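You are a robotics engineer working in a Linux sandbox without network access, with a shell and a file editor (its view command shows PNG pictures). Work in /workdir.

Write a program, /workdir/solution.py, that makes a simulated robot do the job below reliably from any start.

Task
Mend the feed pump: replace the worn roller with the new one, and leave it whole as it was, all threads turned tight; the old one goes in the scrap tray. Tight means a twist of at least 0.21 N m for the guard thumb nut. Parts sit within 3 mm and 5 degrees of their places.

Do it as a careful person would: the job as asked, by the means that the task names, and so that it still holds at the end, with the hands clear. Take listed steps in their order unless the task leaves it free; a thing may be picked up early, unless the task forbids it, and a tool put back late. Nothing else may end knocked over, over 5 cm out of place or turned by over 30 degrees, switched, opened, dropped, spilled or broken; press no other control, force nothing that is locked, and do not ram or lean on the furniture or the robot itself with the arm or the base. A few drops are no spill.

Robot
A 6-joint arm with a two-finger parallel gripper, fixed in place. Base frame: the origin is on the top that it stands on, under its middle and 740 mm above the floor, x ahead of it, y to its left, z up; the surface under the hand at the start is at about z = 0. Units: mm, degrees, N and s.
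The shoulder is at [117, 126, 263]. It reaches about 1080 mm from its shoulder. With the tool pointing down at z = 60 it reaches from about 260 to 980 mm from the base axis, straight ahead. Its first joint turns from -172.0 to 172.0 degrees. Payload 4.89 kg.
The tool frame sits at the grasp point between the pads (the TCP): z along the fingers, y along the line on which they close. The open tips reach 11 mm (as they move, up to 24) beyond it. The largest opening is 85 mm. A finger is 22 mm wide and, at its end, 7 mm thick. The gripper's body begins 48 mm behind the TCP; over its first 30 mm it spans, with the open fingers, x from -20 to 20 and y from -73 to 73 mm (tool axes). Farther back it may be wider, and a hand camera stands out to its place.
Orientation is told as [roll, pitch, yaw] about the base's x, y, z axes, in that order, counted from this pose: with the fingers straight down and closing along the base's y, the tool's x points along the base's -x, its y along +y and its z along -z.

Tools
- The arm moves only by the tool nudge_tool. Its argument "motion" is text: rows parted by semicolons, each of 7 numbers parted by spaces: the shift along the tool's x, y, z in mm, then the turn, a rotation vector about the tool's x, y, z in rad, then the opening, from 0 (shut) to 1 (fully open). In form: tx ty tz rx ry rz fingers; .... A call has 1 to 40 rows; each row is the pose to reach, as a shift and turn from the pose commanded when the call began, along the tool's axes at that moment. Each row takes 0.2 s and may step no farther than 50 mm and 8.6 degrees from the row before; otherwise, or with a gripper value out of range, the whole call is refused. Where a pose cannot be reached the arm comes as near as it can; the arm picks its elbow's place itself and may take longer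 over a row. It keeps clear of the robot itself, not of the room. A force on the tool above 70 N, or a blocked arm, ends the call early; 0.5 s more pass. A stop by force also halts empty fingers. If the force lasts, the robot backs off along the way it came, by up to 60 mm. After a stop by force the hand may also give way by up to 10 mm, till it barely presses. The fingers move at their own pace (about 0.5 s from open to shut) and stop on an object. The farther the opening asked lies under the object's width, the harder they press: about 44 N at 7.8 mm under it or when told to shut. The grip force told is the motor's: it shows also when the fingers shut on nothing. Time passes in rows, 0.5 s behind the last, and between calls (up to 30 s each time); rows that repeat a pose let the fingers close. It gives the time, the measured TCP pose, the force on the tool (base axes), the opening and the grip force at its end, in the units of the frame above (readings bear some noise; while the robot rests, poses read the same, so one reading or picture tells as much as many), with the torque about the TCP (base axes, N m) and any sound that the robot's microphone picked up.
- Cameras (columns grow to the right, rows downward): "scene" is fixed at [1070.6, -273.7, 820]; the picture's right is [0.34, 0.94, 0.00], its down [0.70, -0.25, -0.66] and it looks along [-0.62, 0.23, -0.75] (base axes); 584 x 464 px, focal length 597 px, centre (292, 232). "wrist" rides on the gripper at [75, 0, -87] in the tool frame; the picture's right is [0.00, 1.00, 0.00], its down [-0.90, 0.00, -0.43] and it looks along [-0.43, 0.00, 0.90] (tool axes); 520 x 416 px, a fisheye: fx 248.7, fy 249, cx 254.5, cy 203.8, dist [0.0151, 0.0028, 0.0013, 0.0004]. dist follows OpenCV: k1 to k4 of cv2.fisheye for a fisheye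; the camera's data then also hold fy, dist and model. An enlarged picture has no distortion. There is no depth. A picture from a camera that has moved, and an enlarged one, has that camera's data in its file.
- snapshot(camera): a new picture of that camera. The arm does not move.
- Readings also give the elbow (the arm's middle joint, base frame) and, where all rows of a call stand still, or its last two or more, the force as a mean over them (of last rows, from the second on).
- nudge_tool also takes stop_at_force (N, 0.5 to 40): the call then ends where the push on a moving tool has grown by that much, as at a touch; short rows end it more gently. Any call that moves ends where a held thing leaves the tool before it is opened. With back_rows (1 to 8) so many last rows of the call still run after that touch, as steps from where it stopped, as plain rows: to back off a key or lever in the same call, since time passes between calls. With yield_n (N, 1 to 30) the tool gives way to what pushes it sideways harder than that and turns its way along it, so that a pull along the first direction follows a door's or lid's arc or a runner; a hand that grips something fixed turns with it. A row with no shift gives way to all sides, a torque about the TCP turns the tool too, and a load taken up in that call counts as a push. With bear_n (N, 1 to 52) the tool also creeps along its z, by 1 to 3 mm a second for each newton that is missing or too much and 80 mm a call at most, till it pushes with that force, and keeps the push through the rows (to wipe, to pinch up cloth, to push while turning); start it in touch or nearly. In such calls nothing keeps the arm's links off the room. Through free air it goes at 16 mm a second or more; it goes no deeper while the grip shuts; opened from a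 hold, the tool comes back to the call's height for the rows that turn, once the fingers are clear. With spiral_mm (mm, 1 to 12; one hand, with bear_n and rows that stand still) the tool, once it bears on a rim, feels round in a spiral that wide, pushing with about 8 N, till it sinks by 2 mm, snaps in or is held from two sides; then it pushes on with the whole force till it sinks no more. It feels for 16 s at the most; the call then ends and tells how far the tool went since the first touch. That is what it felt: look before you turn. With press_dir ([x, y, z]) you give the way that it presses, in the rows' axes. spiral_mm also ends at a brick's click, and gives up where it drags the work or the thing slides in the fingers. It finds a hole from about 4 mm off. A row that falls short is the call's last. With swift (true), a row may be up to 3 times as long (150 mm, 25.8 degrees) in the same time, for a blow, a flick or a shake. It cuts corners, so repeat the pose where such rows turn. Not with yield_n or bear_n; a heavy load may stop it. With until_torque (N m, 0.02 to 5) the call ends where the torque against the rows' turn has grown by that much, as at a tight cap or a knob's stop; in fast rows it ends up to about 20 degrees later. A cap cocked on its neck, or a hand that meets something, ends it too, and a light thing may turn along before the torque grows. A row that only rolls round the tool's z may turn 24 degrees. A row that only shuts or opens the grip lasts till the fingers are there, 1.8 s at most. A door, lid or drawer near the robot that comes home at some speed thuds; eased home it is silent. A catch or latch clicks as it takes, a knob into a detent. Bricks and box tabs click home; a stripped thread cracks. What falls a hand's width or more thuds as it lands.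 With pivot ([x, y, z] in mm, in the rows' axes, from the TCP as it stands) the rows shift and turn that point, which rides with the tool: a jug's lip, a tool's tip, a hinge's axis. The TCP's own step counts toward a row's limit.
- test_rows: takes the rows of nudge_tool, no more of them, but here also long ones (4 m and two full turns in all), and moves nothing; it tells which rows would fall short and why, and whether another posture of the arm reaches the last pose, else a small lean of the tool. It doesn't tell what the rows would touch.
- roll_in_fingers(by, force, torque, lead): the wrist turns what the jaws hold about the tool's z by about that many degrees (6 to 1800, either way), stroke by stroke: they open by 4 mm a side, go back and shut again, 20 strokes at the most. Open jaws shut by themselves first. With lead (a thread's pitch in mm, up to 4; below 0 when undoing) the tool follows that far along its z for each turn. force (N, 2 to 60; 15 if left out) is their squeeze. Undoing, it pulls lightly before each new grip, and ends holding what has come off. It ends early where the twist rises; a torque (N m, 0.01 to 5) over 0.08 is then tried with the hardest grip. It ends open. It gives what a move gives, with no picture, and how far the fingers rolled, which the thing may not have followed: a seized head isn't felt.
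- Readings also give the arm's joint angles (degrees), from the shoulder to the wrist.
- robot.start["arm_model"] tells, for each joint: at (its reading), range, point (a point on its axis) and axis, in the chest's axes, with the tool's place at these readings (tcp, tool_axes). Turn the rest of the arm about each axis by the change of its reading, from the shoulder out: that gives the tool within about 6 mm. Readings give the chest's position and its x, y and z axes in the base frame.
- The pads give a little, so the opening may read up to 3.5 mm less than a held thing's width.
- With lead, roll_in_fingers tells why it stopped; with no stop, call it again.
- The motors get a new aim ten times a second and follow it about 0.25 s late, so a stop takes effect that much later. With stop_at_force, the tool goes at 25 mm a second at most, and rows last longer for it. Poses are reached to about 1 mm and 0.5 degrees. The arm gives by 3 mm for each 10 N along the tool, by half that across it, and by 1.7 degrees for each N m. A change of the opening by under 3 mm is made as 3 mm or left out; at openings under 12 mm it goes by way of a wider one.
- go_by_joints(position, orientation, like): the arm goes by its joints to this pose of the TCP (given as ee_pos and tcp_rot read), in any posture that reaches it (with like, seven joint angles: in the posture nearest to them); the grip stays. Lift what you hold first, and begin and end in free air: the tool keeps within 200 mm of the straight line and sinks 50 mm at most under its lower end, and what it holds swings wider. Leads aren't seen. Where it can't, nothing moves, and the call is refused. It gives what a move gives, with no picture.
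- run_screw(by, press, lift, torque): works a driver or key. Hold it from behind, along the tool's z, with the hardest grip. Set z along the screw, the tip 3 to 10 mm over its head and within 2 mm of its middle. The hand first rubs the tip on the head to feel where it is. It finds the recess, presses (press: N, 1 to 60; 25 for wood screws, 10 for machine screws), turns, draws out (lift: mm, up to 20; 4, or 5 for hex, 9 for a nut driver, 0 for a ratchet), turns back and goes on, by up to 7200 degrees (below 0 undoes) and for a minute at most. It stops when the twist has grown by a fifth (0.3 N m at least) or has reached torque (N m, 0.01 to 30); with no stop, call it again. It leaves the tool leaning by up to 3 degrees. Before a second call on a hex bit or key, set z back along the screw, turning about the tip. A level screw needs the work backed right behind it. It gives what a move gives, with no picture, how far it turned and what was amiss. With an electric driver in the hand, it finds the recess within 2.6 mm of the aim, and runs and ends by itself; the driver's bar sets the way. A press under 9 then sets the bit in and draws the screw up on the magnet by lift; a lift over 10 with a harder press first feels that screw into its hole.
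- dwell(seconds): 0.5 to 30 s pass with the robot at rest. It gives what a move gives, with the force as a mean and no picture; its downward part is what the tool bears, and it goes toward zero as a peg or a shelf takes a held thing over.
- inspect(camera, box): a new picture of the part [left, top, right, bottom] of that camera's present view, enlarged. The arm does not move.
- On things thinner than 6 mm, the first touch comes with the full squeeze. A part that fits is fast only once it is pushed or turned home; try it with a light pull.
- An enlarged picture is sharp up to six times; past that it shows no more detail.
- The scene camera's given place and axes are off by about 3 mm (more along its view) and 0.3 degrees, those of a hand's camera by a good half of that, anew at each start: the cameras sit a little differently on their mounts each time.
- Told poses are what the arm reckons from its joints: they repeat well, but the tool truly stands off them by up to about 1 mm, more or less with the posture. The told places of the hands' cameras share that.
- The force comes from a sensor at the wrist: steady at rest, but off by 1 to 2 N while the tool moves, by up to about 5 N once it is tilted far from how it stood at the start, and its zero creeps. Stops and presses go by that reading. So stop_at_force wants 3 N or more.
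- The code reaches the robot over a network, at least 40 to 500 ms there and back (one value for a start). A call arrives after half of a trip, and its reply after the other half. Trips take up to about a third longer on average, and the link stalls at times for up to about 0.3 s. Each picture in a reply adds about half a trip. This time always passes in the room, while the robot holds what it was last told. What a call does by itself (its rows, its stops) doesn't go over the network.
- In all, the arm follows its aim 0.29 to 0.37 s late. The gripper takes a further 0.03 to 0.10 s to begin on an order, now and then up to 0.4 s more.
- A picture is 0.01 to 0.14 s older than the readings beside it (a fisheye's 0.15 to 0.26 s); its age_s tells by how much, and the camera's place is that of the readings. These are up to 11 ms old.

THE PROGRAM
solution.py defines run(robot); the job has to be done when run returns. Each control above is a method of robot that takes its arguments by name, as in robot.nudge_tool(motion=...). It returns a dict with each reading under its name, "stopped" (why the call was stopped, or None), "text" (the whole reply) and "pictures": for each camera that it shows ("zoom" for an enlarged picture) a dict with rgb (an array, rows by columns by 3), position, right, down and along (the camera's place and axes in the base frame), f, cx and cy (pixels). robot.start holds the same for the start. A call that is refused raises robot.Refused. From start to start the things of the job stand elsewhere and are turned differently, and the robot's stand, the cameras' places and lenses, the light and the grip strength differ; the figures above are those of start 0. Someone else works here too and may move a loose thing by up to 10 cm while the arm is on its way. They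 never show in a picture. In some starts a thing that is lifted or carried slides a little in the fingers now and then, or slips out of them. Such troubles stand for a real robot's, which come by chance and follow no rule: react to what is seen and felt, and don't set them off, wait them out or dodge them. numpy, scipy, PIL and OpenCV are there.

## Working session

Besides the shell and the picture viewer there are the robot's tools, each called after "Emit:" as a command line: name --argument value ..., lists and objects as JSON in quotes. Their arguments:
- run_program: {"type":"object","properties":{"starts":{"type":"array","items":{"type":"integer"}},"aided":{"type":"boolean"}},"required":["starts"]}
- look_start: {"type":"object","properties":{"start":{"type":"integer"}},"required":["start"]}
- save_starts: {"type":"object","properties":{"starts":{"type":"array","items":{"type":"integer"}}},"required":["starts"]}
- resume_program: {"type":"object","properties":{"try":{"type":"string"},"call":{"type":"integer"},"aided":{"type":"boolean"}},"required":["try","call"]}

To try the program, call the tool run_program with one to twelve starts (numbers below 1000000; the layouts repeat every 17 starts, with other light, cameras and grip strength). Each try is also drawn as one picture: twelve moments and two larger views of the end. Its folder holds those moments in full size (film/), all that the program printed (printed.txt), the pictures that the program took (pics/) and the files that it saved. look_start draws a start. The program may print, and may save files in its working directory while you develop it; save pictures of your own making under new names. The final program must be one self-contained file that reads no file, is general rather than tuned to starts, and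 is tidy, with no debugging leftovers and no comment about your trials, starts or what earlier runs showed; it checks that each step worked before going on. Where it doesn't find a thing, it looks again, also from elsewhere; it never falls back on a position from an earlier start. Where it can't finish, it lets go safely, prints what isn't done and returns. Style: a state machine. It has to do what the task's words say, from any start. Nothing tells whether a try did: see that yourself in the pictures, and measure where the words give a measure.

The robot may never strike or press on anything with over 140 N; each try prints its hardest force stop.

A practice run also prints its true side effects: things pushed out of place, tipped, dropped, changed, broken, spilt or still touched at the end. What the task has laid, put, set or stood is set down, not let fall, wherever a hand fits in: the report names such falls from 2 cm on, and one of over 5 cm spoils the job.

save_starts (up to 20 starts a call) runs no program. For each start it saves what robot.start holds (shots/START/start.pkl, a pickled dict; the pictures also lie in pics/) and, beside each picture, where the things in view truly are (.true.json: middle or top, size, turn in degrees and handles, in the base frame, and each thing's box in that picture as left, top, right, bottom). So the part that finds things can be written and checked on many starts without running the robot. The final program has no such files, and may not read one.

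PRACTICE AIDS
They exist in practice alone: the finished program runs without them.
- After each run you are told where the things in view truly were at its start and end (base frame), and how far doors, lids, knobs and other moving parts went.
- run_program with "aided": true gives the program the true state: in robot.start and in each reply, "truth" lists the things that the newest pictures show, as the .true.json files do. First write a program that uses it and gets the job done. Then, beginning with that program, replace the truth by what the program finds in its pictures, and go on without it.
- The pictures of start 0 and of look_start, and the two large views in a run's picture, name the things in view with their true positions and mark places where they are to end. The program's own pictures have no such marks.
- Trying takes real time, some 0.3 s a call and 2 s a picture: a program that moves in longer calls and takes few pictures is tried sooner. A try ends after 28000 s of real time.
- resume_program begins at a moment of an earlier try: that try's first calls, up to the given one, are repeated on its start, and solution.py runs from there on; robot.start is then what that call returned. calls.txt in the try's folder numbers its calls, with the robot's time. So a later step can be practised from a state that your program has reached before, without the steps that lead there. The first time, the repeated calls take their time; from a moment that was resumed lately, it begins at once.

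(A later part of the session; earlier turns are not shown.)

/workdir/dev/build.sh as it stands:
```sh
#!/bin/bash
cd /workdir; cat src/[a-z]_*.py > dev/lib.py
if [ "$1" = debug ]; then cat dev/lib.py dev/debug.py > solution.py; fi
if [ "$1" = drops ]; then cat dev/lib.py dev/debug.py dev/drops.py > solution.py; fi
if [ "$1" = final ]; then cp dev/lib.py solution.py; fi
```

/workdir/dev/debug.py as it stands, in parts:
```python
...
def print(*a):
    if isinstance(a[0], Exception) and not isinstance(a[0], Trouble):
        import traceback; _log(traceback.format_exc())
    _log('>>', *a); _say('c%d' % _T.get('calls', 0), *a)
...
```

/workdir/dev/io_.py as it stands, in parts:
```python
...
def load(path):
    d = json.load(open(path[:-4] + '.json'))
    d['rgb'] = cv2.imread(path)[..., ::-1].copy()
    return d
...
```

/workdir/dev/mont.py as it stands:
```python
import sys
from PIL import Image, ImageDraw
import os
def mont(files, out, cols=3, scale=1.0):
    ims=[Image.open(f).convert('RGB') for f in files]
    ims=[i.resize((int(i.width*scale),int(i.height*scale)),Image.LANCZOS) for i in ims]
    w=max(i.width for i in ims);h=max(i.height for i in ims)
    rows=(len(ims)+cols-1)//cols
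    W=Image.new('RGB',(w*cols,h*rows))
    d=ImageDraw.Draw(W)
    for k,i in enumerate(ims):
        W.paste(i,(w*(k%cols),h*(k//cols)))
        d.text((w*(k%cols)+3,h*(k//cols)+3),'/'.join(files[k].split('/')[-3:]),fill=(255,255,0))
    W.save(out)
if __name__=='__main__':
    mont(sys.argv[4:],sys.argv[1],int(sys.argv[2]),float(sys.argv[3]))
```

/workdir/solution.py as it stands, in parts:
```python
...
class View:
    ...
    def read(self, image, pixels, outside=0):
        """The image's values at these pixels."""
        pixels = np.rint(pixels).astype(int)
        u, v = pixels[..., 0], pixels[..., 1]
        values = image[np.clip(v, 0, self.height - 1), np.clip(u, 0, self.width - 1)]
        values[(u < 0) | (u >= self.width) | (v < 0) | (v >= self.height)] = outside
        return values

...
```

```bash
cd /workdir; cat src/c_view.py
```

```text
# ---------------------------------------------------------------- pictures

class View:
    """A picture with its camera.

    For the hand camera, the socket is its place in the tool frame and the mount its
    error there: a shift and a turn in its own axes.
    """

    def __init__(self, picture, reading, socket=None, mount=np.zeros(6)):
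        self.rgb = np.asarray(picture["rgb"], np.float32)
        self.height, self.width = self.rgb.shape[:2]
        self.told_axes = np.array([picture["right"], picture["down"], picture["along"]], float)
        self.focal = np.array([picture["f"], picture.get("fy", picture["f"])], float)
        self.centre = np.array([picture["cx"], picture["cy"]], float) - 0.5
        self.fisheye = picture["dist"] if picture.get("model") == "fisheye" else None
        self.tool = tool_pose(reading)
        self.on_hand = socket is not None
        self.told_eye = apply(self.tool, socket) if self.on_hand else np.array(picture["position"], float)
        self.calibrated = np.any(mount)
        self.remount(mount)
        red, green, blue = cv2.split(cv2.GaussianBlur(self.rgb, (0, 0), 0.8))
        self.channels = cv2.merge([(red + green + blue) / 3, 3 * green - 1.5 * (red + blue), 1.5 * (blue - red)])
        self.clear = self._clear_part(reading["gripper_width"])

    def remount(self, mount):
        self.eye = self.told_eye + self.told_axes.T @ mount[:3]
        self.axes = Rotation.from_rotvec(mount[3:]).as_matrix().T @ self.told_axes

    def _clear_part(self, opening):
        """The pixels that show the room, not the hand or the lens's rim."""
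        clear = np.ones((self.height, self.width), np.uint8)
        if self.on_hand:
            for piece in hand_pieces(opening):
                clear[self.cover([apply(self.tool, piece)])] = 0
            margin = int(1.0 + self.focal[0] / (130 if self.calibrated else 35))
            clear = cv2.erode(clear, np.ones((2 * margin + 1, 2 * margin + 1), np.uint8))
        if self.fisheye is not None:
            rows, columns = np.indices(clear.shape)
            clear[np.hypot(columns - self.centre[0], rows - self.centre[1]) > 1.05 * self.focal[0]] = 0
        return clear.astype(bool)

    def project(self, points):
        local = (np.asarray(points, float) - self.eye) @ self.axes.T
        if self.fisheye is None:
            scale = 1 / np.maximum(local[..., 2], 1.0)
        else:
            radius = np.maximum(np.hypot(local[..., 0], local[..., 1]), 1e-9)
            angle = np.arctan2(radius, local[..., 2])
            scale = angle * np.polyval([*self.fisheye[::-1], 1], np.minimum(angle, 1.5) ** 2) / radius
        return self.centre + self.focal * local[..., :2] * scale[..., None]

    def pixels_per_mm(self, point):
        return self.focal[0] / np.linalg.norm(point - self.eye)

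    def read(self, image, pixels, outside=0):
        """The image's values at these pixels."""
        pixels = np.rint(pixels).astype(int)
        u, v = pixels[..., 0], pixels[..., 1]
        values = image[np.clip(v, 0, self.height - 1), np.clip(u, 0, self.width - 1)]
        values[(u < 0) | (u >= self.width) | (v < 0) | (v >= self.height)] = outside
        return values

    def cover(self, pieces):
        """The pixels that convex pieces cover."""
        mask = np.zeros((self.height, self.width), np.uint8)
        for points in pieces:
            if self.fisheye is not None and len(points) <= 300:
                corners = points[ConvexHull(points).simplices]
                points = np.vstack([points, corners.mean(axis=1)])
            pixels = np.clip(self.project(points), -4000, 4000)
            cv2.fillConvexPoly(mask, cv2.convexHull(np.rint(pixels * 8).astype(np.int32)), 1, shift=3)
        return mask.astype(bool)

    def only(self, mask):
        """The same view, within a mask."""
        view = copy.copy(self)
        view.clear = self.clear & mask
        return view

    def without(self, pieces):
        """The same view, less what convex pieces cover."""
        return self.only(~grown(self.cover(pieces), 4))

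    def colours(self):
        """Masks of the colours that matter here; the green mat sets the white balance."""
        red, green, blue = cv2.split(np.log(cv2.GaussianBlur(self.rgb, (0, 0), 1.0) + 8))
        greenness, blueness, light = green - (red + blue) / 2, blue - red, (red + green + blue) / 3
        sample = self.clear & (greenness > 0.13)
        if sample.sum() < 200:
            sample = self.clear
        greenness += 0.19 - np.median(greenness[sample])
        blueness += 0.11 - np.median(blueness[sample])
        mat = (greenness > 0.11) & (np.abs(blueness - 0.11) < 0.2)
        share = cv2.blur(mat.astype(np.float32), (41, 41))
        light -= np.where(share > 0.05, cv2.blur(light * mat, (41, 41)) / (share + 1e-6), np.median(light[sample]))
        plain = ~mat & (np.abs(blueness) < 0.25)
        masks = {"mat": mat, "blue": ~mat & (blueness > 0.24), "red": (blueness < -0.4) & (greenness < -0.15),
                 "brown": (blueness < -0.35) & (greenness >= -0.15), "dark": plain & (light < -0.25),
                 "white": plain & (light > -0.25)}
        return {name: mask & self.clear for name, mask in masks.items()}


def grown(mask, by):
    disc = cv2.getStructuringElement(cv2.MORPH_ELLIPSE, (2 * by + 1, 2 * by + 1))
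    return cv2.dilate(mask.astype(np.uint8), disc).astype(bool)


# ---------------------------------------------------------------- fitting outlines

class Outline:
    """Points along the visible outline of a thing in a view, with their outward normals."""

    def __init__(self, view, solids, m, spacing=3.0, whole=False):
        self.view = view
        hulls = []
        for solid in solids:
            points = apply(m, solid.points)
            pixels = view.project(points)
            order = cv2.convexHull(pixels.astype(np.float32), returnPoints=False).ravel()
            hulls.append((points[order], pixels[order]))
        points, normals, owners = [], [], []
        for k, (corners, pixels) in enumerate(hulls):
            if solids[k].shade is None:
                continue
            corners, pixels = np.vstack([corners, corners[:1]]), np.vstack([pixels, pixels[:1]])
            way = np.concatenate([[0], np.cumsum(np.linalg.norm(np.diff(pixels, axis=0), axis=1))])
            marks = np.arange(spacing / 2, way[-1], max(spacing, way[-1] / 200))
            side = np.searchsorted(way, marks) - 1
            share = ((marks - way[side]) / (way[side + 1] - way[side]))[:, None]
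            along = corners[side + 1] - corners[side]
            on_edge = corners[side] + share * along
            tangent = view.project(on_edge + 0.01 * along) - view.project(on_edge)
            points.append(on_edge)
            normals.append(tangent[:, ::-1] * (1, -1) / np.linalg.norm(tangent, axis=1, keepdims=True))
            owners.append(np.full(len(marks), k))
        points, normals, owners = np.vstack(points), np.vstack(normals), np.concatenate(owners)
        pixels = view.project(points)
        keep = np.ones(len(points), bool)
        groups = np.array([s.group for s in solids])
        back = np.linalg.inv(m)
        eye, local = apply(back, view.eye), apply(back, points)
        for k, solid in enumerate(solids):
            low, high = hulls[k][1].min(axis=0) - 2, hulls[k][1].max(axis=0) + 2
            near = keep & (owners != k) & (pixels > low).all(axis=1) & (pixels < high).all(axis=1)
            kin = near & (groups[owners] == solid.group)
            if kin.any():
                keep[kin] = ~within(hulls[k][1], pixels[kin] + 1.5 * normals[kin])
            if solid.opaque and (near & ~kin).any():
                keep[near & ~kin] = ~solid.blocks(eye, local[near & ~kin])
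        self.total = int(keep.sum())
        if not whole:
            keep &= view.read(view.clear, pixels - 2 * normals) & view.read(view.clear, pixels + 2 * normals)
        self.points, self.pixels, self.normals = points[keep], pixels[keep], normals[keep]
        self.groups = groups[owners[keep]]
        self.shades = np.array([solids[k].shade for k in owners[keep]], np.float32).reshape(-1, 3)

    def slopes(self):
        """How each point moves in the picture as it moves in the room (n x 2 x 3)."""
        return np.stack([self.view.project(self.points + 0.01 * e) - self.pixels for e in np.eye(3)], axis=2) * 100

    def contrast(self, change, brightness):
        """The strength of the changes (n x m x 3) that go the way expected at each point."""
        shades = self.shades[:, None, :]
        change = np.where(shades == 0, np.abs(change), np.maximum(change * shades, 0))
        return np.linalg.norm(change, axis=2) / (brightness + 25)

    def nearest_edges(self, reach):
        """For each point: how far along its normal the best edge lies, and how strong it is."""
        steps = np.arange(-reach - 1.5, reach + 1.6, 0.5)
        tangents = self.normals[:, ::-1] * (1, -1)
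        profile = 0
        for aside in (-1, 0, 1):
            at = (self.pixels + aside * tangents)[:, None, :] + steps[None, :, None] * self.normals[:, None, :]
            profile = profile + cv2.remap(self.view.channels, at.astype(np.float32), None, cv2.INTER_LINEAR,
                                          borderMode=cv2.BORDER_REPLICATE) / 3
        strength = self.contrast((profile[:, 4:] - profile[:, :-4]) / 2, profile[:, :, 0].mean(axis=1)[:, None])
        steps, middle = steps[3:-3], strength[:, 1:-1]
        peaks = (middle >= strength[:, :-2]) & (middle > strength[:, 2:])
        best = np.argmax(peaks * np.sqrt(middle) * np.exp(-0.5 * (steps / (0.7 * reach)) ** 2), axis=1)
        rows = np.arange(len(best))
        before, top, after = strength[rows, best], strength[rows, best + 1], strength[rows, best + 2]
        offset = steps[best] + 0.25 * (before - after) / np.minimum(before - 2 * top + after, -1e-9)
        found = peaks[rows, best]
        return np.where(found, offset, 0), top * found


def within(polygon, pixels):
    sides = np.roll(polygon, -1, axis=0) - polygon
    to_point = pixels[:, None, :] - polygon
    return (sides[:, 0] * to_point[..., 1] - sides[:, 1] * to_point[..., 0] >= 0).all(axis=1)


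def edge_scores(view, solids, poses, shifts, step, whole=False):
    """How well a thing's outline lies on edges, at each of these poses with each of these shifts."""
    blur = step * view.pixels_per_mm(poses[0][:3, 3])
    soft = cv2.GaussianBlur(view.channels, (0, 0), max(0.6 * blur, 0.5))
    along_u, along_v = (cv2.Sobel(soft, cv2.CV_32F, *d, scale=blur / 8) for d in ((1, 0), (0, 1)))
    layers = np.dstack([along_u, along_v, cv2.GaussianBlur(soft[..., 0], (0, 0), 4), view.clear])
    scores = np.zeros((len(poses), len(shifts)))
    for k, m in enumerate(poses):
        line = Outline(view, solids, m, max(2.0, 2 * blur), whole)
        if len(line.points) >= 8:
            at = view.read(layers, view.project(line.points[:, None, :] + shifts))
            change = at[..., 0:3] * line.normals[:, None, :1] + at[..., 3:6] * line.normals[:, None, 1:]
            strength = np.tanh(line.contrast(change, at[..., 6]) / 0.15)
            scores[k] = np.where(at[..., 7], strength, 0.15 * whole).mean(axis=0)
    return scores


def search(views, solids, poses, reach, along=None, whole=False):
    """Slide a thing from these poses, on its level or along a line, to where its outline lies best on edges."""
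    step = max(1.0 / views[0].pixels_per_mm(poses[0][:3, 3]), reach / 14)
    ticks = np.arange(-round(reach / step), round(reach / step) + 1) * step
    shifts = np.array([(x, y, 0) for x in ticks for y in ticks]) if along is None else np.outer(ticks, along)
    scores = sum(edge_scores(view, solids, poses, shifts, step, whole) for view in views)
    k, shift = np.unravel_index(scores.argmax(), scores.shape)
    return shifted(poses[k], shifts[shift]), scores[k, shift]


# How far a fit may be expected to move a pose: x, y, z in mm, then turns about them in degrees.
LEVEL = (5, 5, 0, 0, 0, 5)
MOUNT_PLAY = (2.5, 2.5, 2.5, 0.25, 0.25, 0.25)


class Fit:
    """A thing's pose, refined till its outline lies on the edges in all views.

    The play is counted in the axes of a frame and about its origin. The match is the share
    of the outline that lies on an edge. With a mount given, the hand camera's error is fitted too.
    """

    def __init__(self, views, solids, m, play=LEVEL, frame=None, mount=None, reaches=(4, 3, 2, 2)):
        frame = pose(m[:3, 3]) if frame is None else frame
        units = np.tile([1, 1, 1] + [math.pi / 180] * 3, 2)
        spread = np.concatenate([play, MOUNT_PLAY if mount is not None else np.zeros(6)]) * units
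        moved = np.concatenate([np.zeros(6), mount if mount is not None else np.zeros(6)])
        self.match, self.seen = 0.0, 0.0
        for reach in reaches:
            lines = [Outline(view, solids, m) for view in views]
            total = sum(line.total for line in lines)
            lines = [line for line in lines if len(line.points)]
            if sum(len(line.points) for line in lines) < 8:
                self.match = 0.0
                break
            offset, strength = map(np.concatenate, zip(*(line.nearest_edges(reach) for line in lines)))
            jacobian = np.vstack([self._jacobian(line, frame) for line in lines]) * spread
            prior = np.divide(moved, spread, out=np.zeros(12), where=spread > 0)
            trust, step = np.clip(strength / 0.06 - 0.2, 0, 1), np.zeros(12)
            for width in (reach, reach / 2, reach / 3, reach / 3):
                weight = 0.5 * trust / (1 + ((offset - jacobian @ step) / width) ** 2) ** 2
                step = np.linalg.solve(jacobian.T * weight @ jacobian + np.eye(12),
                                       jacobian.T @ (weight * offset) - prior)
            good = (strength > 0.025) / (1 + ((offset - jacobian @ step) / 1.3) ** 4)
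            faint = np.char.startswith(np.concatenate([line.groups for line in lines]), "mark")
            self.match, self.seen = float(np.average(good, weights=1 - 0.7 * faint)), len(good) / total
            step = step * spread
            moved += step
            m = frame @ pose(step[:3], Rotation.from_rotvec(step[3:6]).as_matrix()) @ np.linalg.inv(frame) @ m
            frame = frame @ pose(step[:3])
            if mount is not None:
                for view in views:
                    view.remount(moved[6:])
        self.pose, self.mount = m, moved[6:]

    @staticmethod
    def _jacobian(line, frame):
        pull = np.einsum("ni,nij->nj", line.normals, line.slopes())
        view, axes = line.view, frame[:3, :3]
        return np.hstack([pull @ axes, np.cross(line.points - frame[:3, 3], pull) @ axes, -pull @ view.axes.T,
                          -np.cross(line.points - view.eye, pull) @ view.axes.T])


def agreement(views, solids, m):
    """The match of a pose in views that may each be off by a little."""
    fits = [Fit([view], solids, m, (0.5, 0.5, 0, 0, 0, 0), reaches=(3, 2)) for view in views]
    return float(np.average([fit.match for fit in fits], weights=[fit.seen + 1e-6 for fit in fits]))


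def best_of(fits):
    return max(filter(None, fits), key=lambda fit: fit.match, default=None)
```

```bash
cd /workdir; dev/build.sh final; python3 dev/lint.py; awk 'length>120' solution.py; python3 -c "import ast;ast.parse(open('solution.py').read())"; cp solution.py keep/v019.py; rm -rf keep/src019; cp -r src keep/src019; grep -nE "open\(|pickle|truth|debug|TODO|imwrite" solution.py; wc -l solution.py; md5sum solution.py
```

```text
1838 solution.py
dd80718b0be4fdcd1d838d00168ac1c0  solution.py
```

Emit:
run_program --starts '[2055,2047,2048,2040,2056,2053]'

```text
start 2055: the program ran to its end; ended at 560 s after 299 calls; force stops 0; side effects: none; picture: runs/024_start2055/film.png
truly, at the start (base frame, mm): feed pump drive middle [544.0, -217.0, 69.0], turned -14.0 degrees; roller middle [549.0, -196.0, 73.0], turned -14.0 degrees; roller middle [524.0, -222.0, 73.0], turned -14.0 degrees; roller middle [336.0, -363.0, 13.0], turned -148.0 degrees; rotor spider middle [545.0, -212.0, 97.0], turned -14.0 degrees; rotor guard middle [544.0, -217.0, 125.0], turned -14.0 degrees; guard thumb nut middle [480.0, -200.0, 128.0], turned -14.0 degrees; guard thumb nut middle [608.0, -233.0, 128.0], turned -14.0 degrees; worn roller middle [559.0, -231.0, 73.0], turned -14.0 degrees; scrap tray inside top [792.0, -256.0, 4.0], turned 4.0 degrees; feed pump leaflet middle [570.0, 114.0, 133.0], turned -4.0 degrees
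truly, at the end (base frame, mm): feed pump drive middle [544.0, -217.0, 69.0], turned -14.0 degrees; roller middle [549.0, -196.0, 73.0], turned -14.0 degrees; roller middle [523.0, -222.0, 73.0], turned -14.0 degrees; roller middle [559.0, -231.0, 73.0], turned -104.0 degrees; rotor spider middle [545.0, -211.0, 97.0], turned -13.0 degrees; rotor guard middle [544.0, -217.0, 124.0], turned -14.0 degrees; guard thumb nut middle [480.0, -200.0, 128.0], turned 93.0 degrees; guard thumb nut middle [608.0, -233.0, 128.0], turned -84.0 degrees; worn roller middle [792.0, -256.0, 17.0], turned -10.0 degrees; scrap tray inside top [792.0, -256.0, 4.0], turned 4.0 degrees; scrap tray middle [792.0, -256.0, 15.0], turned 4.0 degrees
the thumb nut 1 is tight: 0.54 N m
the thumb nut 2 is tight: 0.45 N m
The pump is mended.

start 2047: the program ran to its end; ended at 552 s after 275 calls; force stops 0; side effects: none; picture: runs/024_start2047/film.png
truly, at the start (base frame, mm): feed pump drive middle [588.0, -188.0, 69.0], turned 46.0 degrees; roller middle [573.0, -173.0, 73.0], turned 46.0 degrees; roller middle [583.0, -208.0, 73.0], turned 46.0 degrees; roller middle [314.0, -175.0, 13.0], turned 67.0 degrees; rotor spider middle [584.0, -184.0, 97.0], turned 46.0 degrees; rotor guard middle [588.0, -188.0, 125.0], turned 46.0 degrees; guard thumb nut middle [542.0, -235.0, 128.0], turned 46.0 degrees; guard thumb nut middle [634.0, -141.0, 128.0], turned 46.0 degrees; worn roller middle [608.0, -182.0, 73.0], turned 46.0 degrees; scrap tray inside top [847.0, -154.0, 4.0], turned 0.0 degrees
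truly, at the end (base frame, mm): feed pump drive middle [587.0, -188.0, 69.0], turned 46.0 degrees; roller middle [572.0, -173.0, 73.0], turned 46.0 degrees; roller middle [582.0, -208.0, 73.0], turned 46.0 degrees; roller middle [608.0, -182.0, 73.0], turned 97.0 degrees; rotor spider middle [583.0, -184.0, 97.0], turned 45.0 degrees; rotor guard middle [587.0, -188.0, 124.0], turned 46.0 degrees; guard thumb nut middle [541.0, -235.0, 128.0], turned 145.0 degrees; guard thumb nut middle [633.0, -140.0, 128.0], turned -81.0 degrees; worn roller middle [847.0, -154.0, 17.0], turned 58.0 degrees; scrap tray inside top [847.0, -154.0, 4.0], turned 0.0 degrees; scrap tray middle [847.0, -154.0, 15.0], turned 0.0 degrees; feed pump leaflet middle [594.0, 106.0, 133.0], turned -10.0 degrees
the thumb nut 1 is tight: 0.41 N m
the thumb nut 2 is tight: 0.44 N m
The pump is mended.

start 2048: the program ran to its end; ended at 512 s after 266 calls; force stops 0; side effects: none; picture: runs/024_start2048/film.png
truly, at the start (base frame, mm): feed pump drive middle [608.0, -243.0, 69.0], turned -3.0 degrees; roller middle [609.0, -222.0, 73.0], turned -3.0 degrees; roller middle [589.0, -252.0, 73.0], turned -3.0 degrees; roller middle [247.0, -315.0, 13.0], turned -167.0 degrees; rotor spider middle [608.0, -238.0, 97.0], turned -3.0 degrees; rotor guard middle [608.0, -243.0, 125.0], turned -3.0 degrees; guard thumb nut middle [542.0, -239.0, 128.0], turned -3.0 degrees; guard thumb nut middle [674.0, -247.0, 128.0], turned -3.0 degrees; worn roller middle [625.0, -255.0, 73.0], turned -3.0 degrees; scrap tray inside top [877.0, -256.0, 4.0], turned -35.0 degrees; feed pump leaflet middle [641.0, 81.0, 133.0], turned -21.0 degrees
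truly, at the end (base frame, mm): feed pump drive middle [608.0, -243.0, 69.0], turned -3.0 degrees; roller middle [609.0, -222.0, 73.0], turned -4.0 degrees; roller middle [589.0, -252.0, 73.0], turned -3.0 degrees; roller middle [625.0, -255.0, 73.0], turned -126.0 degrees; rotor spider middle [608.0, -238.0, 97.0], turned -3.0 degrees; rotor guard middle [608.0, -243.0, 124.0], turned -3.0 degrees; guard thumb nut middle [542.0, -239.0, 128.0], turned -180.0 degrees; guard thumb nut middle [674.0, -247.0, 128.0], turned -58.0 degrees; worn roller middle [877.0, -256.0, 17.0], turned 2.0 degrees; scrap tray inside top [877.0, -256.0, 4.0], turned -35.0 degrees; scrap tray middle [877.0, -256.0, 15.0], turned -35.0 degrees; feed pump leaflet middle [641.0, 81.0, 133.0], turned -21.0 degrees
the thumb nut 1 is tight: 0.58 N m
the thumb nut 2 is tight: 0.46 N m
The pump is mended.

start 2040: the program ran to its end; ended at 629 s after 323 calls; force stops 0; side effects: none; picture: runs/024_start2040/film.png
truly, at the start (base frame, mm): feed pump drive middle [472.0, -46.0, 69.0], turned 53.0 degrees; roller middle [455.0, -33.0, 73.0], turned 53.0 degrees; roller middle [469.0, -66.0, 73.0], turned 53.0 degrees; roller middle [219.0, -200.0, 13.0], turned 17.0 degrees; rotor spider middle [467.0, -42.0, 97.0], turned 53.0 degrees; rotor guard middle [472.0, -46.0, 125.0], turned 53.0 degrees; guard thumb nut middle [432.0, -98.0, 128.0], turned 53.0 degrees; guard thumb nut middle [512.0, 7.0, 128.0], turned 53.0 degrees; worn roller middle [491.0, -38.0, 73.0], turned 53.0 degrees; scrap tray inside top [721.0, 2.0, 4.0], turned -151.0 degrees
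truly, at the end (base frame, mm): feed pump drive middle [471.0, -46.0, 69.0], turned 52.0 degrees; roller middle [455.0, -33.0, 73.0], turned 53.0 degrees; roller middle [469.0, -66.0, 73.0], turned 53.0 degrees; roller middle [491.0, -38.0, 73.0], turned 71.0 degrees; rotor spider middle [467.0, -43.0, 97.0], turned 53.0 degrees; rotor guard middle [472.0, -46.0, 124.0], turned 53.0 degrees; guard thumb nut middle [431.0, -98.0, 128.0], turned -137.0 degrees; guard thumb nut middle [512.0, 7.0, 128.0], turned -21.0 degrees; worn roller middle [721.0, 1.0, 17.0], turned 50.0 degrees; scrap tray inside top [721.0, 2.0, 4.0], turned -151.0 degrees; scrap tray middle [721.0, 2.0, 15.0], turned -151.0 degrees; feed pump leaflet middle [558.0, 235.0, 133.0], turned 13.0 degrees
the new roller is not where it was
the thumb nut 1 is tight: 0.40 N m
the thumb nut 2 is tight: 0.42 N m
The pump is mended.

start 2056: the program ran to its end; ended at 543 s after 284 calls; force stops 0; side effects: none; picture: runs/024_start2056/film.png
truly, at the start (base frame, mm): feed pump drive middle [442.0, 1.0, 69.0], turned -14.0 degrees; roller middle [447.0, 22.0, 73.0], turned -14.0 degrees; roller middle [422.0, -5.0, 73.0], turned -14.0 degrees; roller middle [267.0, -139.0, 13.0], turned 140.0 degrees; rotor spider middle [443.0, 6.0, 97.0], turned -14.0 degrees; rotor guard middle [442.0, 1.0, 125.0], turned -14.0 degrees; guard thumb nut middle [378.0, 17.0, 128.0], turned -14.0 degrees; guard thumb nut middle [506.0, -14.0, 128.0], turned -14.0 degrees; worn roller middle [457.0, -13.0, 73.0], turned -14.0 degrees; scrap tray inside top [731.0, -31.0, 4.0], turned 21.0 degrees; feed pump leaflet middle [601.0, 258.0, 133.0], turned 11.0 degrees
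truly, at the end (base frame, mm): feed pump drive middle [442.0, 1.0, 69.0], turned -14.0 degrees; roller middle [447.0, 22.0, 73.0], turned -14.0 degrees; roller middle [422.0, -4.0, 73.0], turned -14.0 degrees; roller middle [457.0, -13.0, 73.0], turned 141.0 degrees; rotor spider middle [444.0, 6.0, 97.0], turned -14.0 degrees; rotor guard middle [443.0, 1.0, 124.0], turned -13.0 degrees; guard thumb nut middle [378.0, 17.0, 128.0], turned 105.0 degrees; guard thumb nut middle [506.0, -14.0, 128.0], turned -38.0 degrees; worn roller middle [732.0, -33.0, 17.0], turned -11.0 degrees; scrap tray inside top [731.0, -31.0, 4.0], turned 21.0 degrees; scrap tray middle [731.0, -31.0, 15.0], turned 21.0 degrees; feed pump leaflet middle [601.0, 258.0, 133.0], turned 11.0 degrees
the thumb nut 1 is tight: 0.40 N m
the thumb nut 2 is tight: 0.45 N m
The pump is mended.

start 2053: the program ran to its end; ended at 569 s after 322 calls; force stops 0; side effects: none; picture: runs/024_start2053/film.png
truly, at the start (base frame, mm): feed pump drive middle [552.0, -83.0, 69.0], turned 11.0 degrees; roller middle [548.0, -63.0, 73.0], turned 11.0 degrees; roller middle [536.0, -97.0, 73.0], turned 11.0 degrees; roller middle [320.0, 70.0, 13.0], turned -166.0 degrees; rotor spider middle [551.0, -78.0, 97.0], turned 11.0 degrees; rotor guard middle [552.0, -83.0, 125.0], turned 11.0 degrees; guard thumb nut middle [487.0, -96.0, 128.0], turned 11.0 degrees; guard thumb nut middle [616.0, -71.0, 128.0], turned 11.0 degrees; worn roller middle [571.0, -90.0, 73.0], turned 11.0 degrees; scrap tray inside top [747.0, -180.0, 4.0], turned 3.0 degrees; feed pump leaflet middle [515.0, 255.0, 133.0], turned 7.0 degrees
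truly, at the end (base frame, mm): feed pump drive middle [551.0, -82.0, 69.0], turned 11.0 degrees; roller middle [548.0, -62.0, 73.0], turned 11.0 degrees; roller middle [536.0, -96.0, 73.0], turned 11.0 degrees; roller middle [571.0, -89.0, 73.0], turned -131.0 degrees; rotor spider middle [551.0, -77.0, 97.0], turned 11.0 degrees; rotor guard middle [552.0, -82.0, 124.0], turned 11.0 degrees; guard thumb nut middle [487.0, -95.0, 128.0], turned 178.0 degrees; guard thumb nut middle [616.0, -70.0, 128.0], turned -28.0 degrees; worn roller middle [747.0, -181.0, 17.0], turned -1.0 degrees; scrap tray inside top [747.0, -180.0, 4.0], turned 3.0 degrees; scrap tray middle [747.0, -180.0, 15.0], turned 3.0 degrees
the new roller is not where it was
the thumb nut 1 is tight: 0.40 N m
the thumb nut 2 is tight: 0.41 N m
The pump is mended.
```

```bash
cd /workdir; for s in 2040 2053; do echo == $s; cat runs/024_start$s/printed.txt | head -20; head -3 runs/024_start$s/calls.txt | cut -c1-200; python3 - <<E
import glob,json
fs=sorted(glob.glob('/workdir/runs/024_start$s/pics/*.json'))
for f in fs:
    j=json.load(open(f))
    if j['position'][0]<430 : print(f.split('/')[-1],[round(v) for v in j['position']], end='; ')
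print()
E
done
```

```text
== 2040
the new roller is not where it was
the thumb nut 1 is tight: 0.40 N m
the thumb nut 2 is tight: 0.42 N m
The pump is mended.
1 0.4 s test_rows
2 3.0 s nudge_tool
3 3.3 s snapshot
000_wrist.json [256, -309, 499]; 003_wrist.json [376, -15, 466]; 004_zoom.json [376, -15, 466]; 005_zoom.json [376, -15, 466]; 007_zoom.json [376, -15, 466]; 010_wrist.json [293, -221, 465]; 011_zoom.json [293, -221, 465]; 018_zoom.json [398, -41, 336]; 093_zoom.json [427, -107, 284]; 096_zoom.json [426, -107, 253]; 124_wrist.json [302, -204, 279]; 126_zoom.json [301, -204, 161]; 133_zoom.json [419, -100, 278]; 134_zoom.json [419, -100, 278]; 137_zoom.json [423, -68, 278]; 139_zoom.json [423, -68, 202]; 182_wrist.json [177, -180, 296]; 183_zoom.json [177, -181, 296]; 186_zoom.json [187, -183, 160]; 243_wrist.json [302, -204, 278]; 244_zoom.json [302, -204, 278]; 246_zoom.json [301, -204, 138]; 274_zoom.json [427, -107, 278]; 276_zoom.json [427, -107, 272]; 277_zoom.json [427, -107, 272]; 282_zoom.json [427, -107, 263]; 
== 2053
the new roller is not where it was
the thumb nut 1 is tight: 0.40 N m
the thumb nut 2 is tight: 0.41 N m
The pump is mended.
1 0.2 s test_rows
2 1.6 s nudge_tool
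3 1.7 s snapshot
000_wrist.json [416, -47, 462]; 010_wrist.json [347, -223, 466]; 101_wrist.json [338, -7, 278]; 103_zoom.json [338, -6, 161]; 169_wrist.json [294, 100, 298]; 170_zoom.json [294, 100, 298]; 173_zoom.json [300, 90, 163]; 176_wrist.json [351, 108, 466]; 177_zoom.json [351, 108, 466]; 178_zoom.json [351, 108, 466]; 180_zoom.json [317, 94, 336]; 183_zoom.json [365, 187, 286]; 188_wrist.json [381, 146, 301]; 189_zoom.json [381, 146, 301]; 191_zoom.json [391, 67, 158]; 198_wrist.json [372, -136, 305]; 200_zoom.json [372, -137, 179]; 208_wrist.json [360, -42, 278]; 209_zoom.json [360, -42, 278]; 211_zoom.json [359, -41, 142]; 250_wrist.json [338, -6, 278]; 251_zoom.json [338, -7, 278]; 254_zoom.json [338, -6, 141]; 
```

View /workdir/runs/024_start2040/film.png

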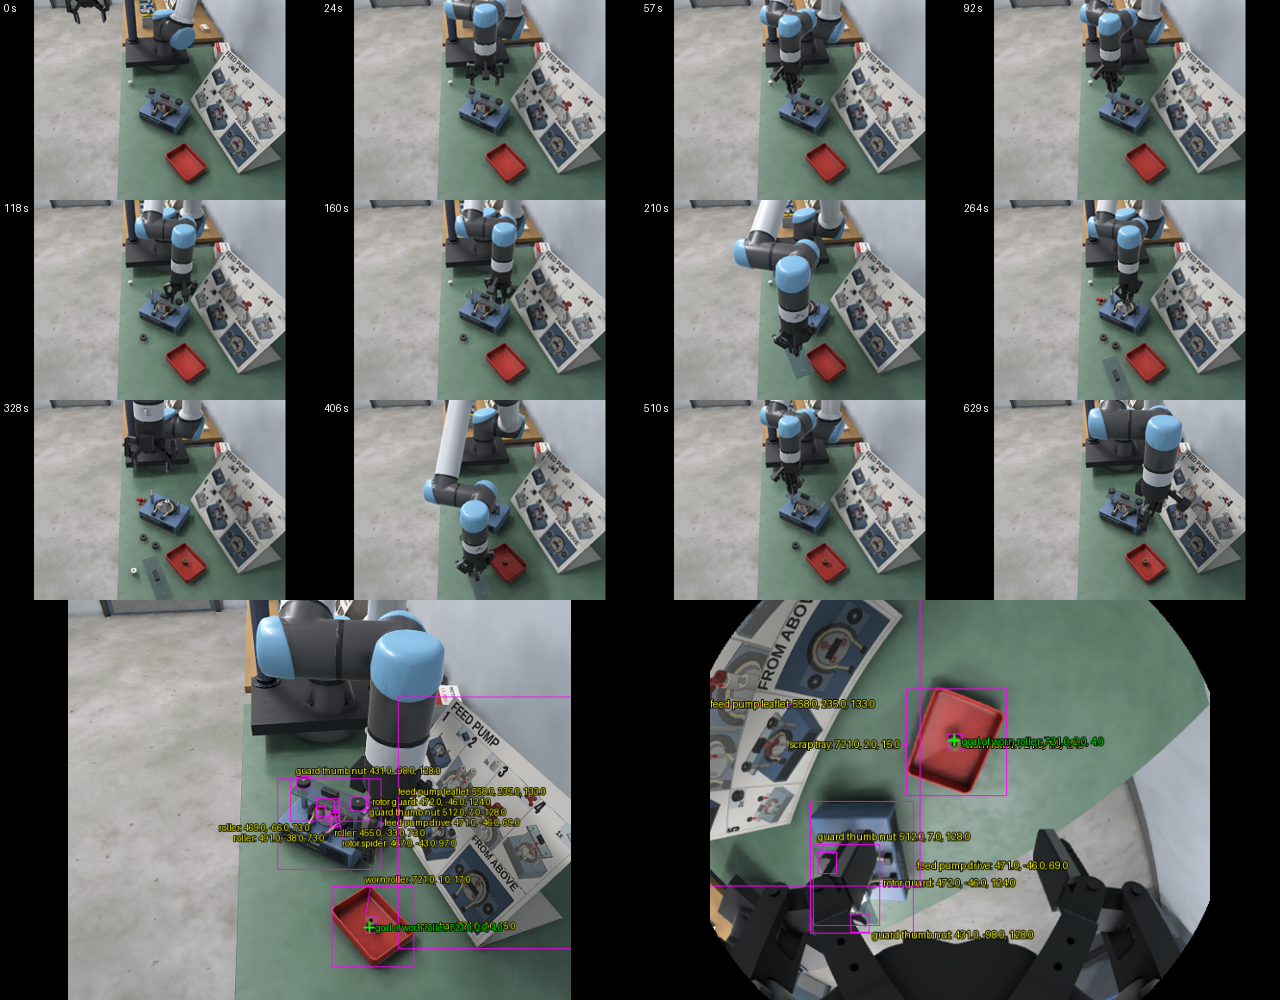

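```bash
cd /workdir; sed -n 180,222p runs/024_start2040/calls.txt | tr '\n' ';'; echo; f=$(ls runs/024_start2040/pics/*.png | awk -F/ '{n=substr($NF,1,3)+0; if(n>=182&&n<=222)print}'); for x in $f; do python3 -c "
import json;j=json.load(open('${x%.png}.json'));print('${x##*/}',[round(v) for v in j['position']],end='; ')"; done; python3 dev/mont.py /tmp/a.png 5 0.5 $f; echo; f=$(ls runs/024_start2053/pics/*.png | awk -F/ '{n=substr($NF,1,3)+0; if(n>=169&&n<=200)print}'); echo $f | sed 's|runs/024_start2053/pics/||g'; python3 dev/mont.py /tmp/b.png 5 0.5 $f
```

```text
180 331.6 s inspect;181 334.4 s nudge_tool;182 334.8 s inspect;183 337.4 s nudge_tool;184 337.7 s inspect;185 340.3 s test_rows;186 342.2 s nudge_tool;187 342.6 s snapshot;188 343.2 s inspect;189 345.6 s nudge_tool;190 346.0 s inspect;191 347.6 s nudge_tool;192 349.3 s nudge_tool;193 350.7 s nudge_tool;194 351.2 s test_rows;195 354.8 s nudge_tool;196 355.1 s inspect;197 356.9 s nudge_tool;198 357.2 s inspect;199 358.1 s inspect;200 359.7 s nudge_tool;201 361.1 s nudge_tool;202 364.9 s nudge_tool;203 366.3 s nudge_tool;204 367.6 s nudge_tool;205 368.0 s inspect;206 368.8 s test_rows;207 373.1 s nudge_tool;208 373.5 s snapshot;209 374.2 s inspect;210 376.7 s nudge_tool;211 377.0 s inspect;212 378.9 s nudge_tool;213 380.6 s nudge_tool;214 382.0 s nudge_tool;215 382.5 s test_rows;216 385.7 s nudge_tool;217 386.0 s inspect;218 388.0 s nudge_tool;219 388.4 s inspect;220 389.9 s inspect;221 391.5 s nudge_tool;222 393.8 s nudge_tool;
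182_wrist.png [177, -180, 296]; 183_zoom.png [177, -181, 296]; 186_zoom.png [187, -183, 160]; 193_wrist.png [599, -175, 296]; 196_zoom.png [598, -175, 172]; 203_wrist.png [568, -176, 278]; 204_zoom.png [568, -176, 278]; 206_zoom.png [567, -176, 142]; 210_wrist.png [540, -90, 466]; 211_zoom.png [540, -90, 466]; 213_zoom.png [663, -187, 336]; 215_zoom.png [747, -122, 286]; 217_zoom.png [812, -206, 286]; 220_wrist.png [814, -196, 278]; 221_zoom.png [814, -196, 278]; 
169_wrist.png 170_zoom.png 173_zoom.png 176_wrist.png 177_zoom.png 178_zoom.png 180_zoom.png 183_zoom.png 185_zoom.png 188_wrist.png 189_zoom.png 191_zoom.png 198_wrist.png 200_zoom.png
```

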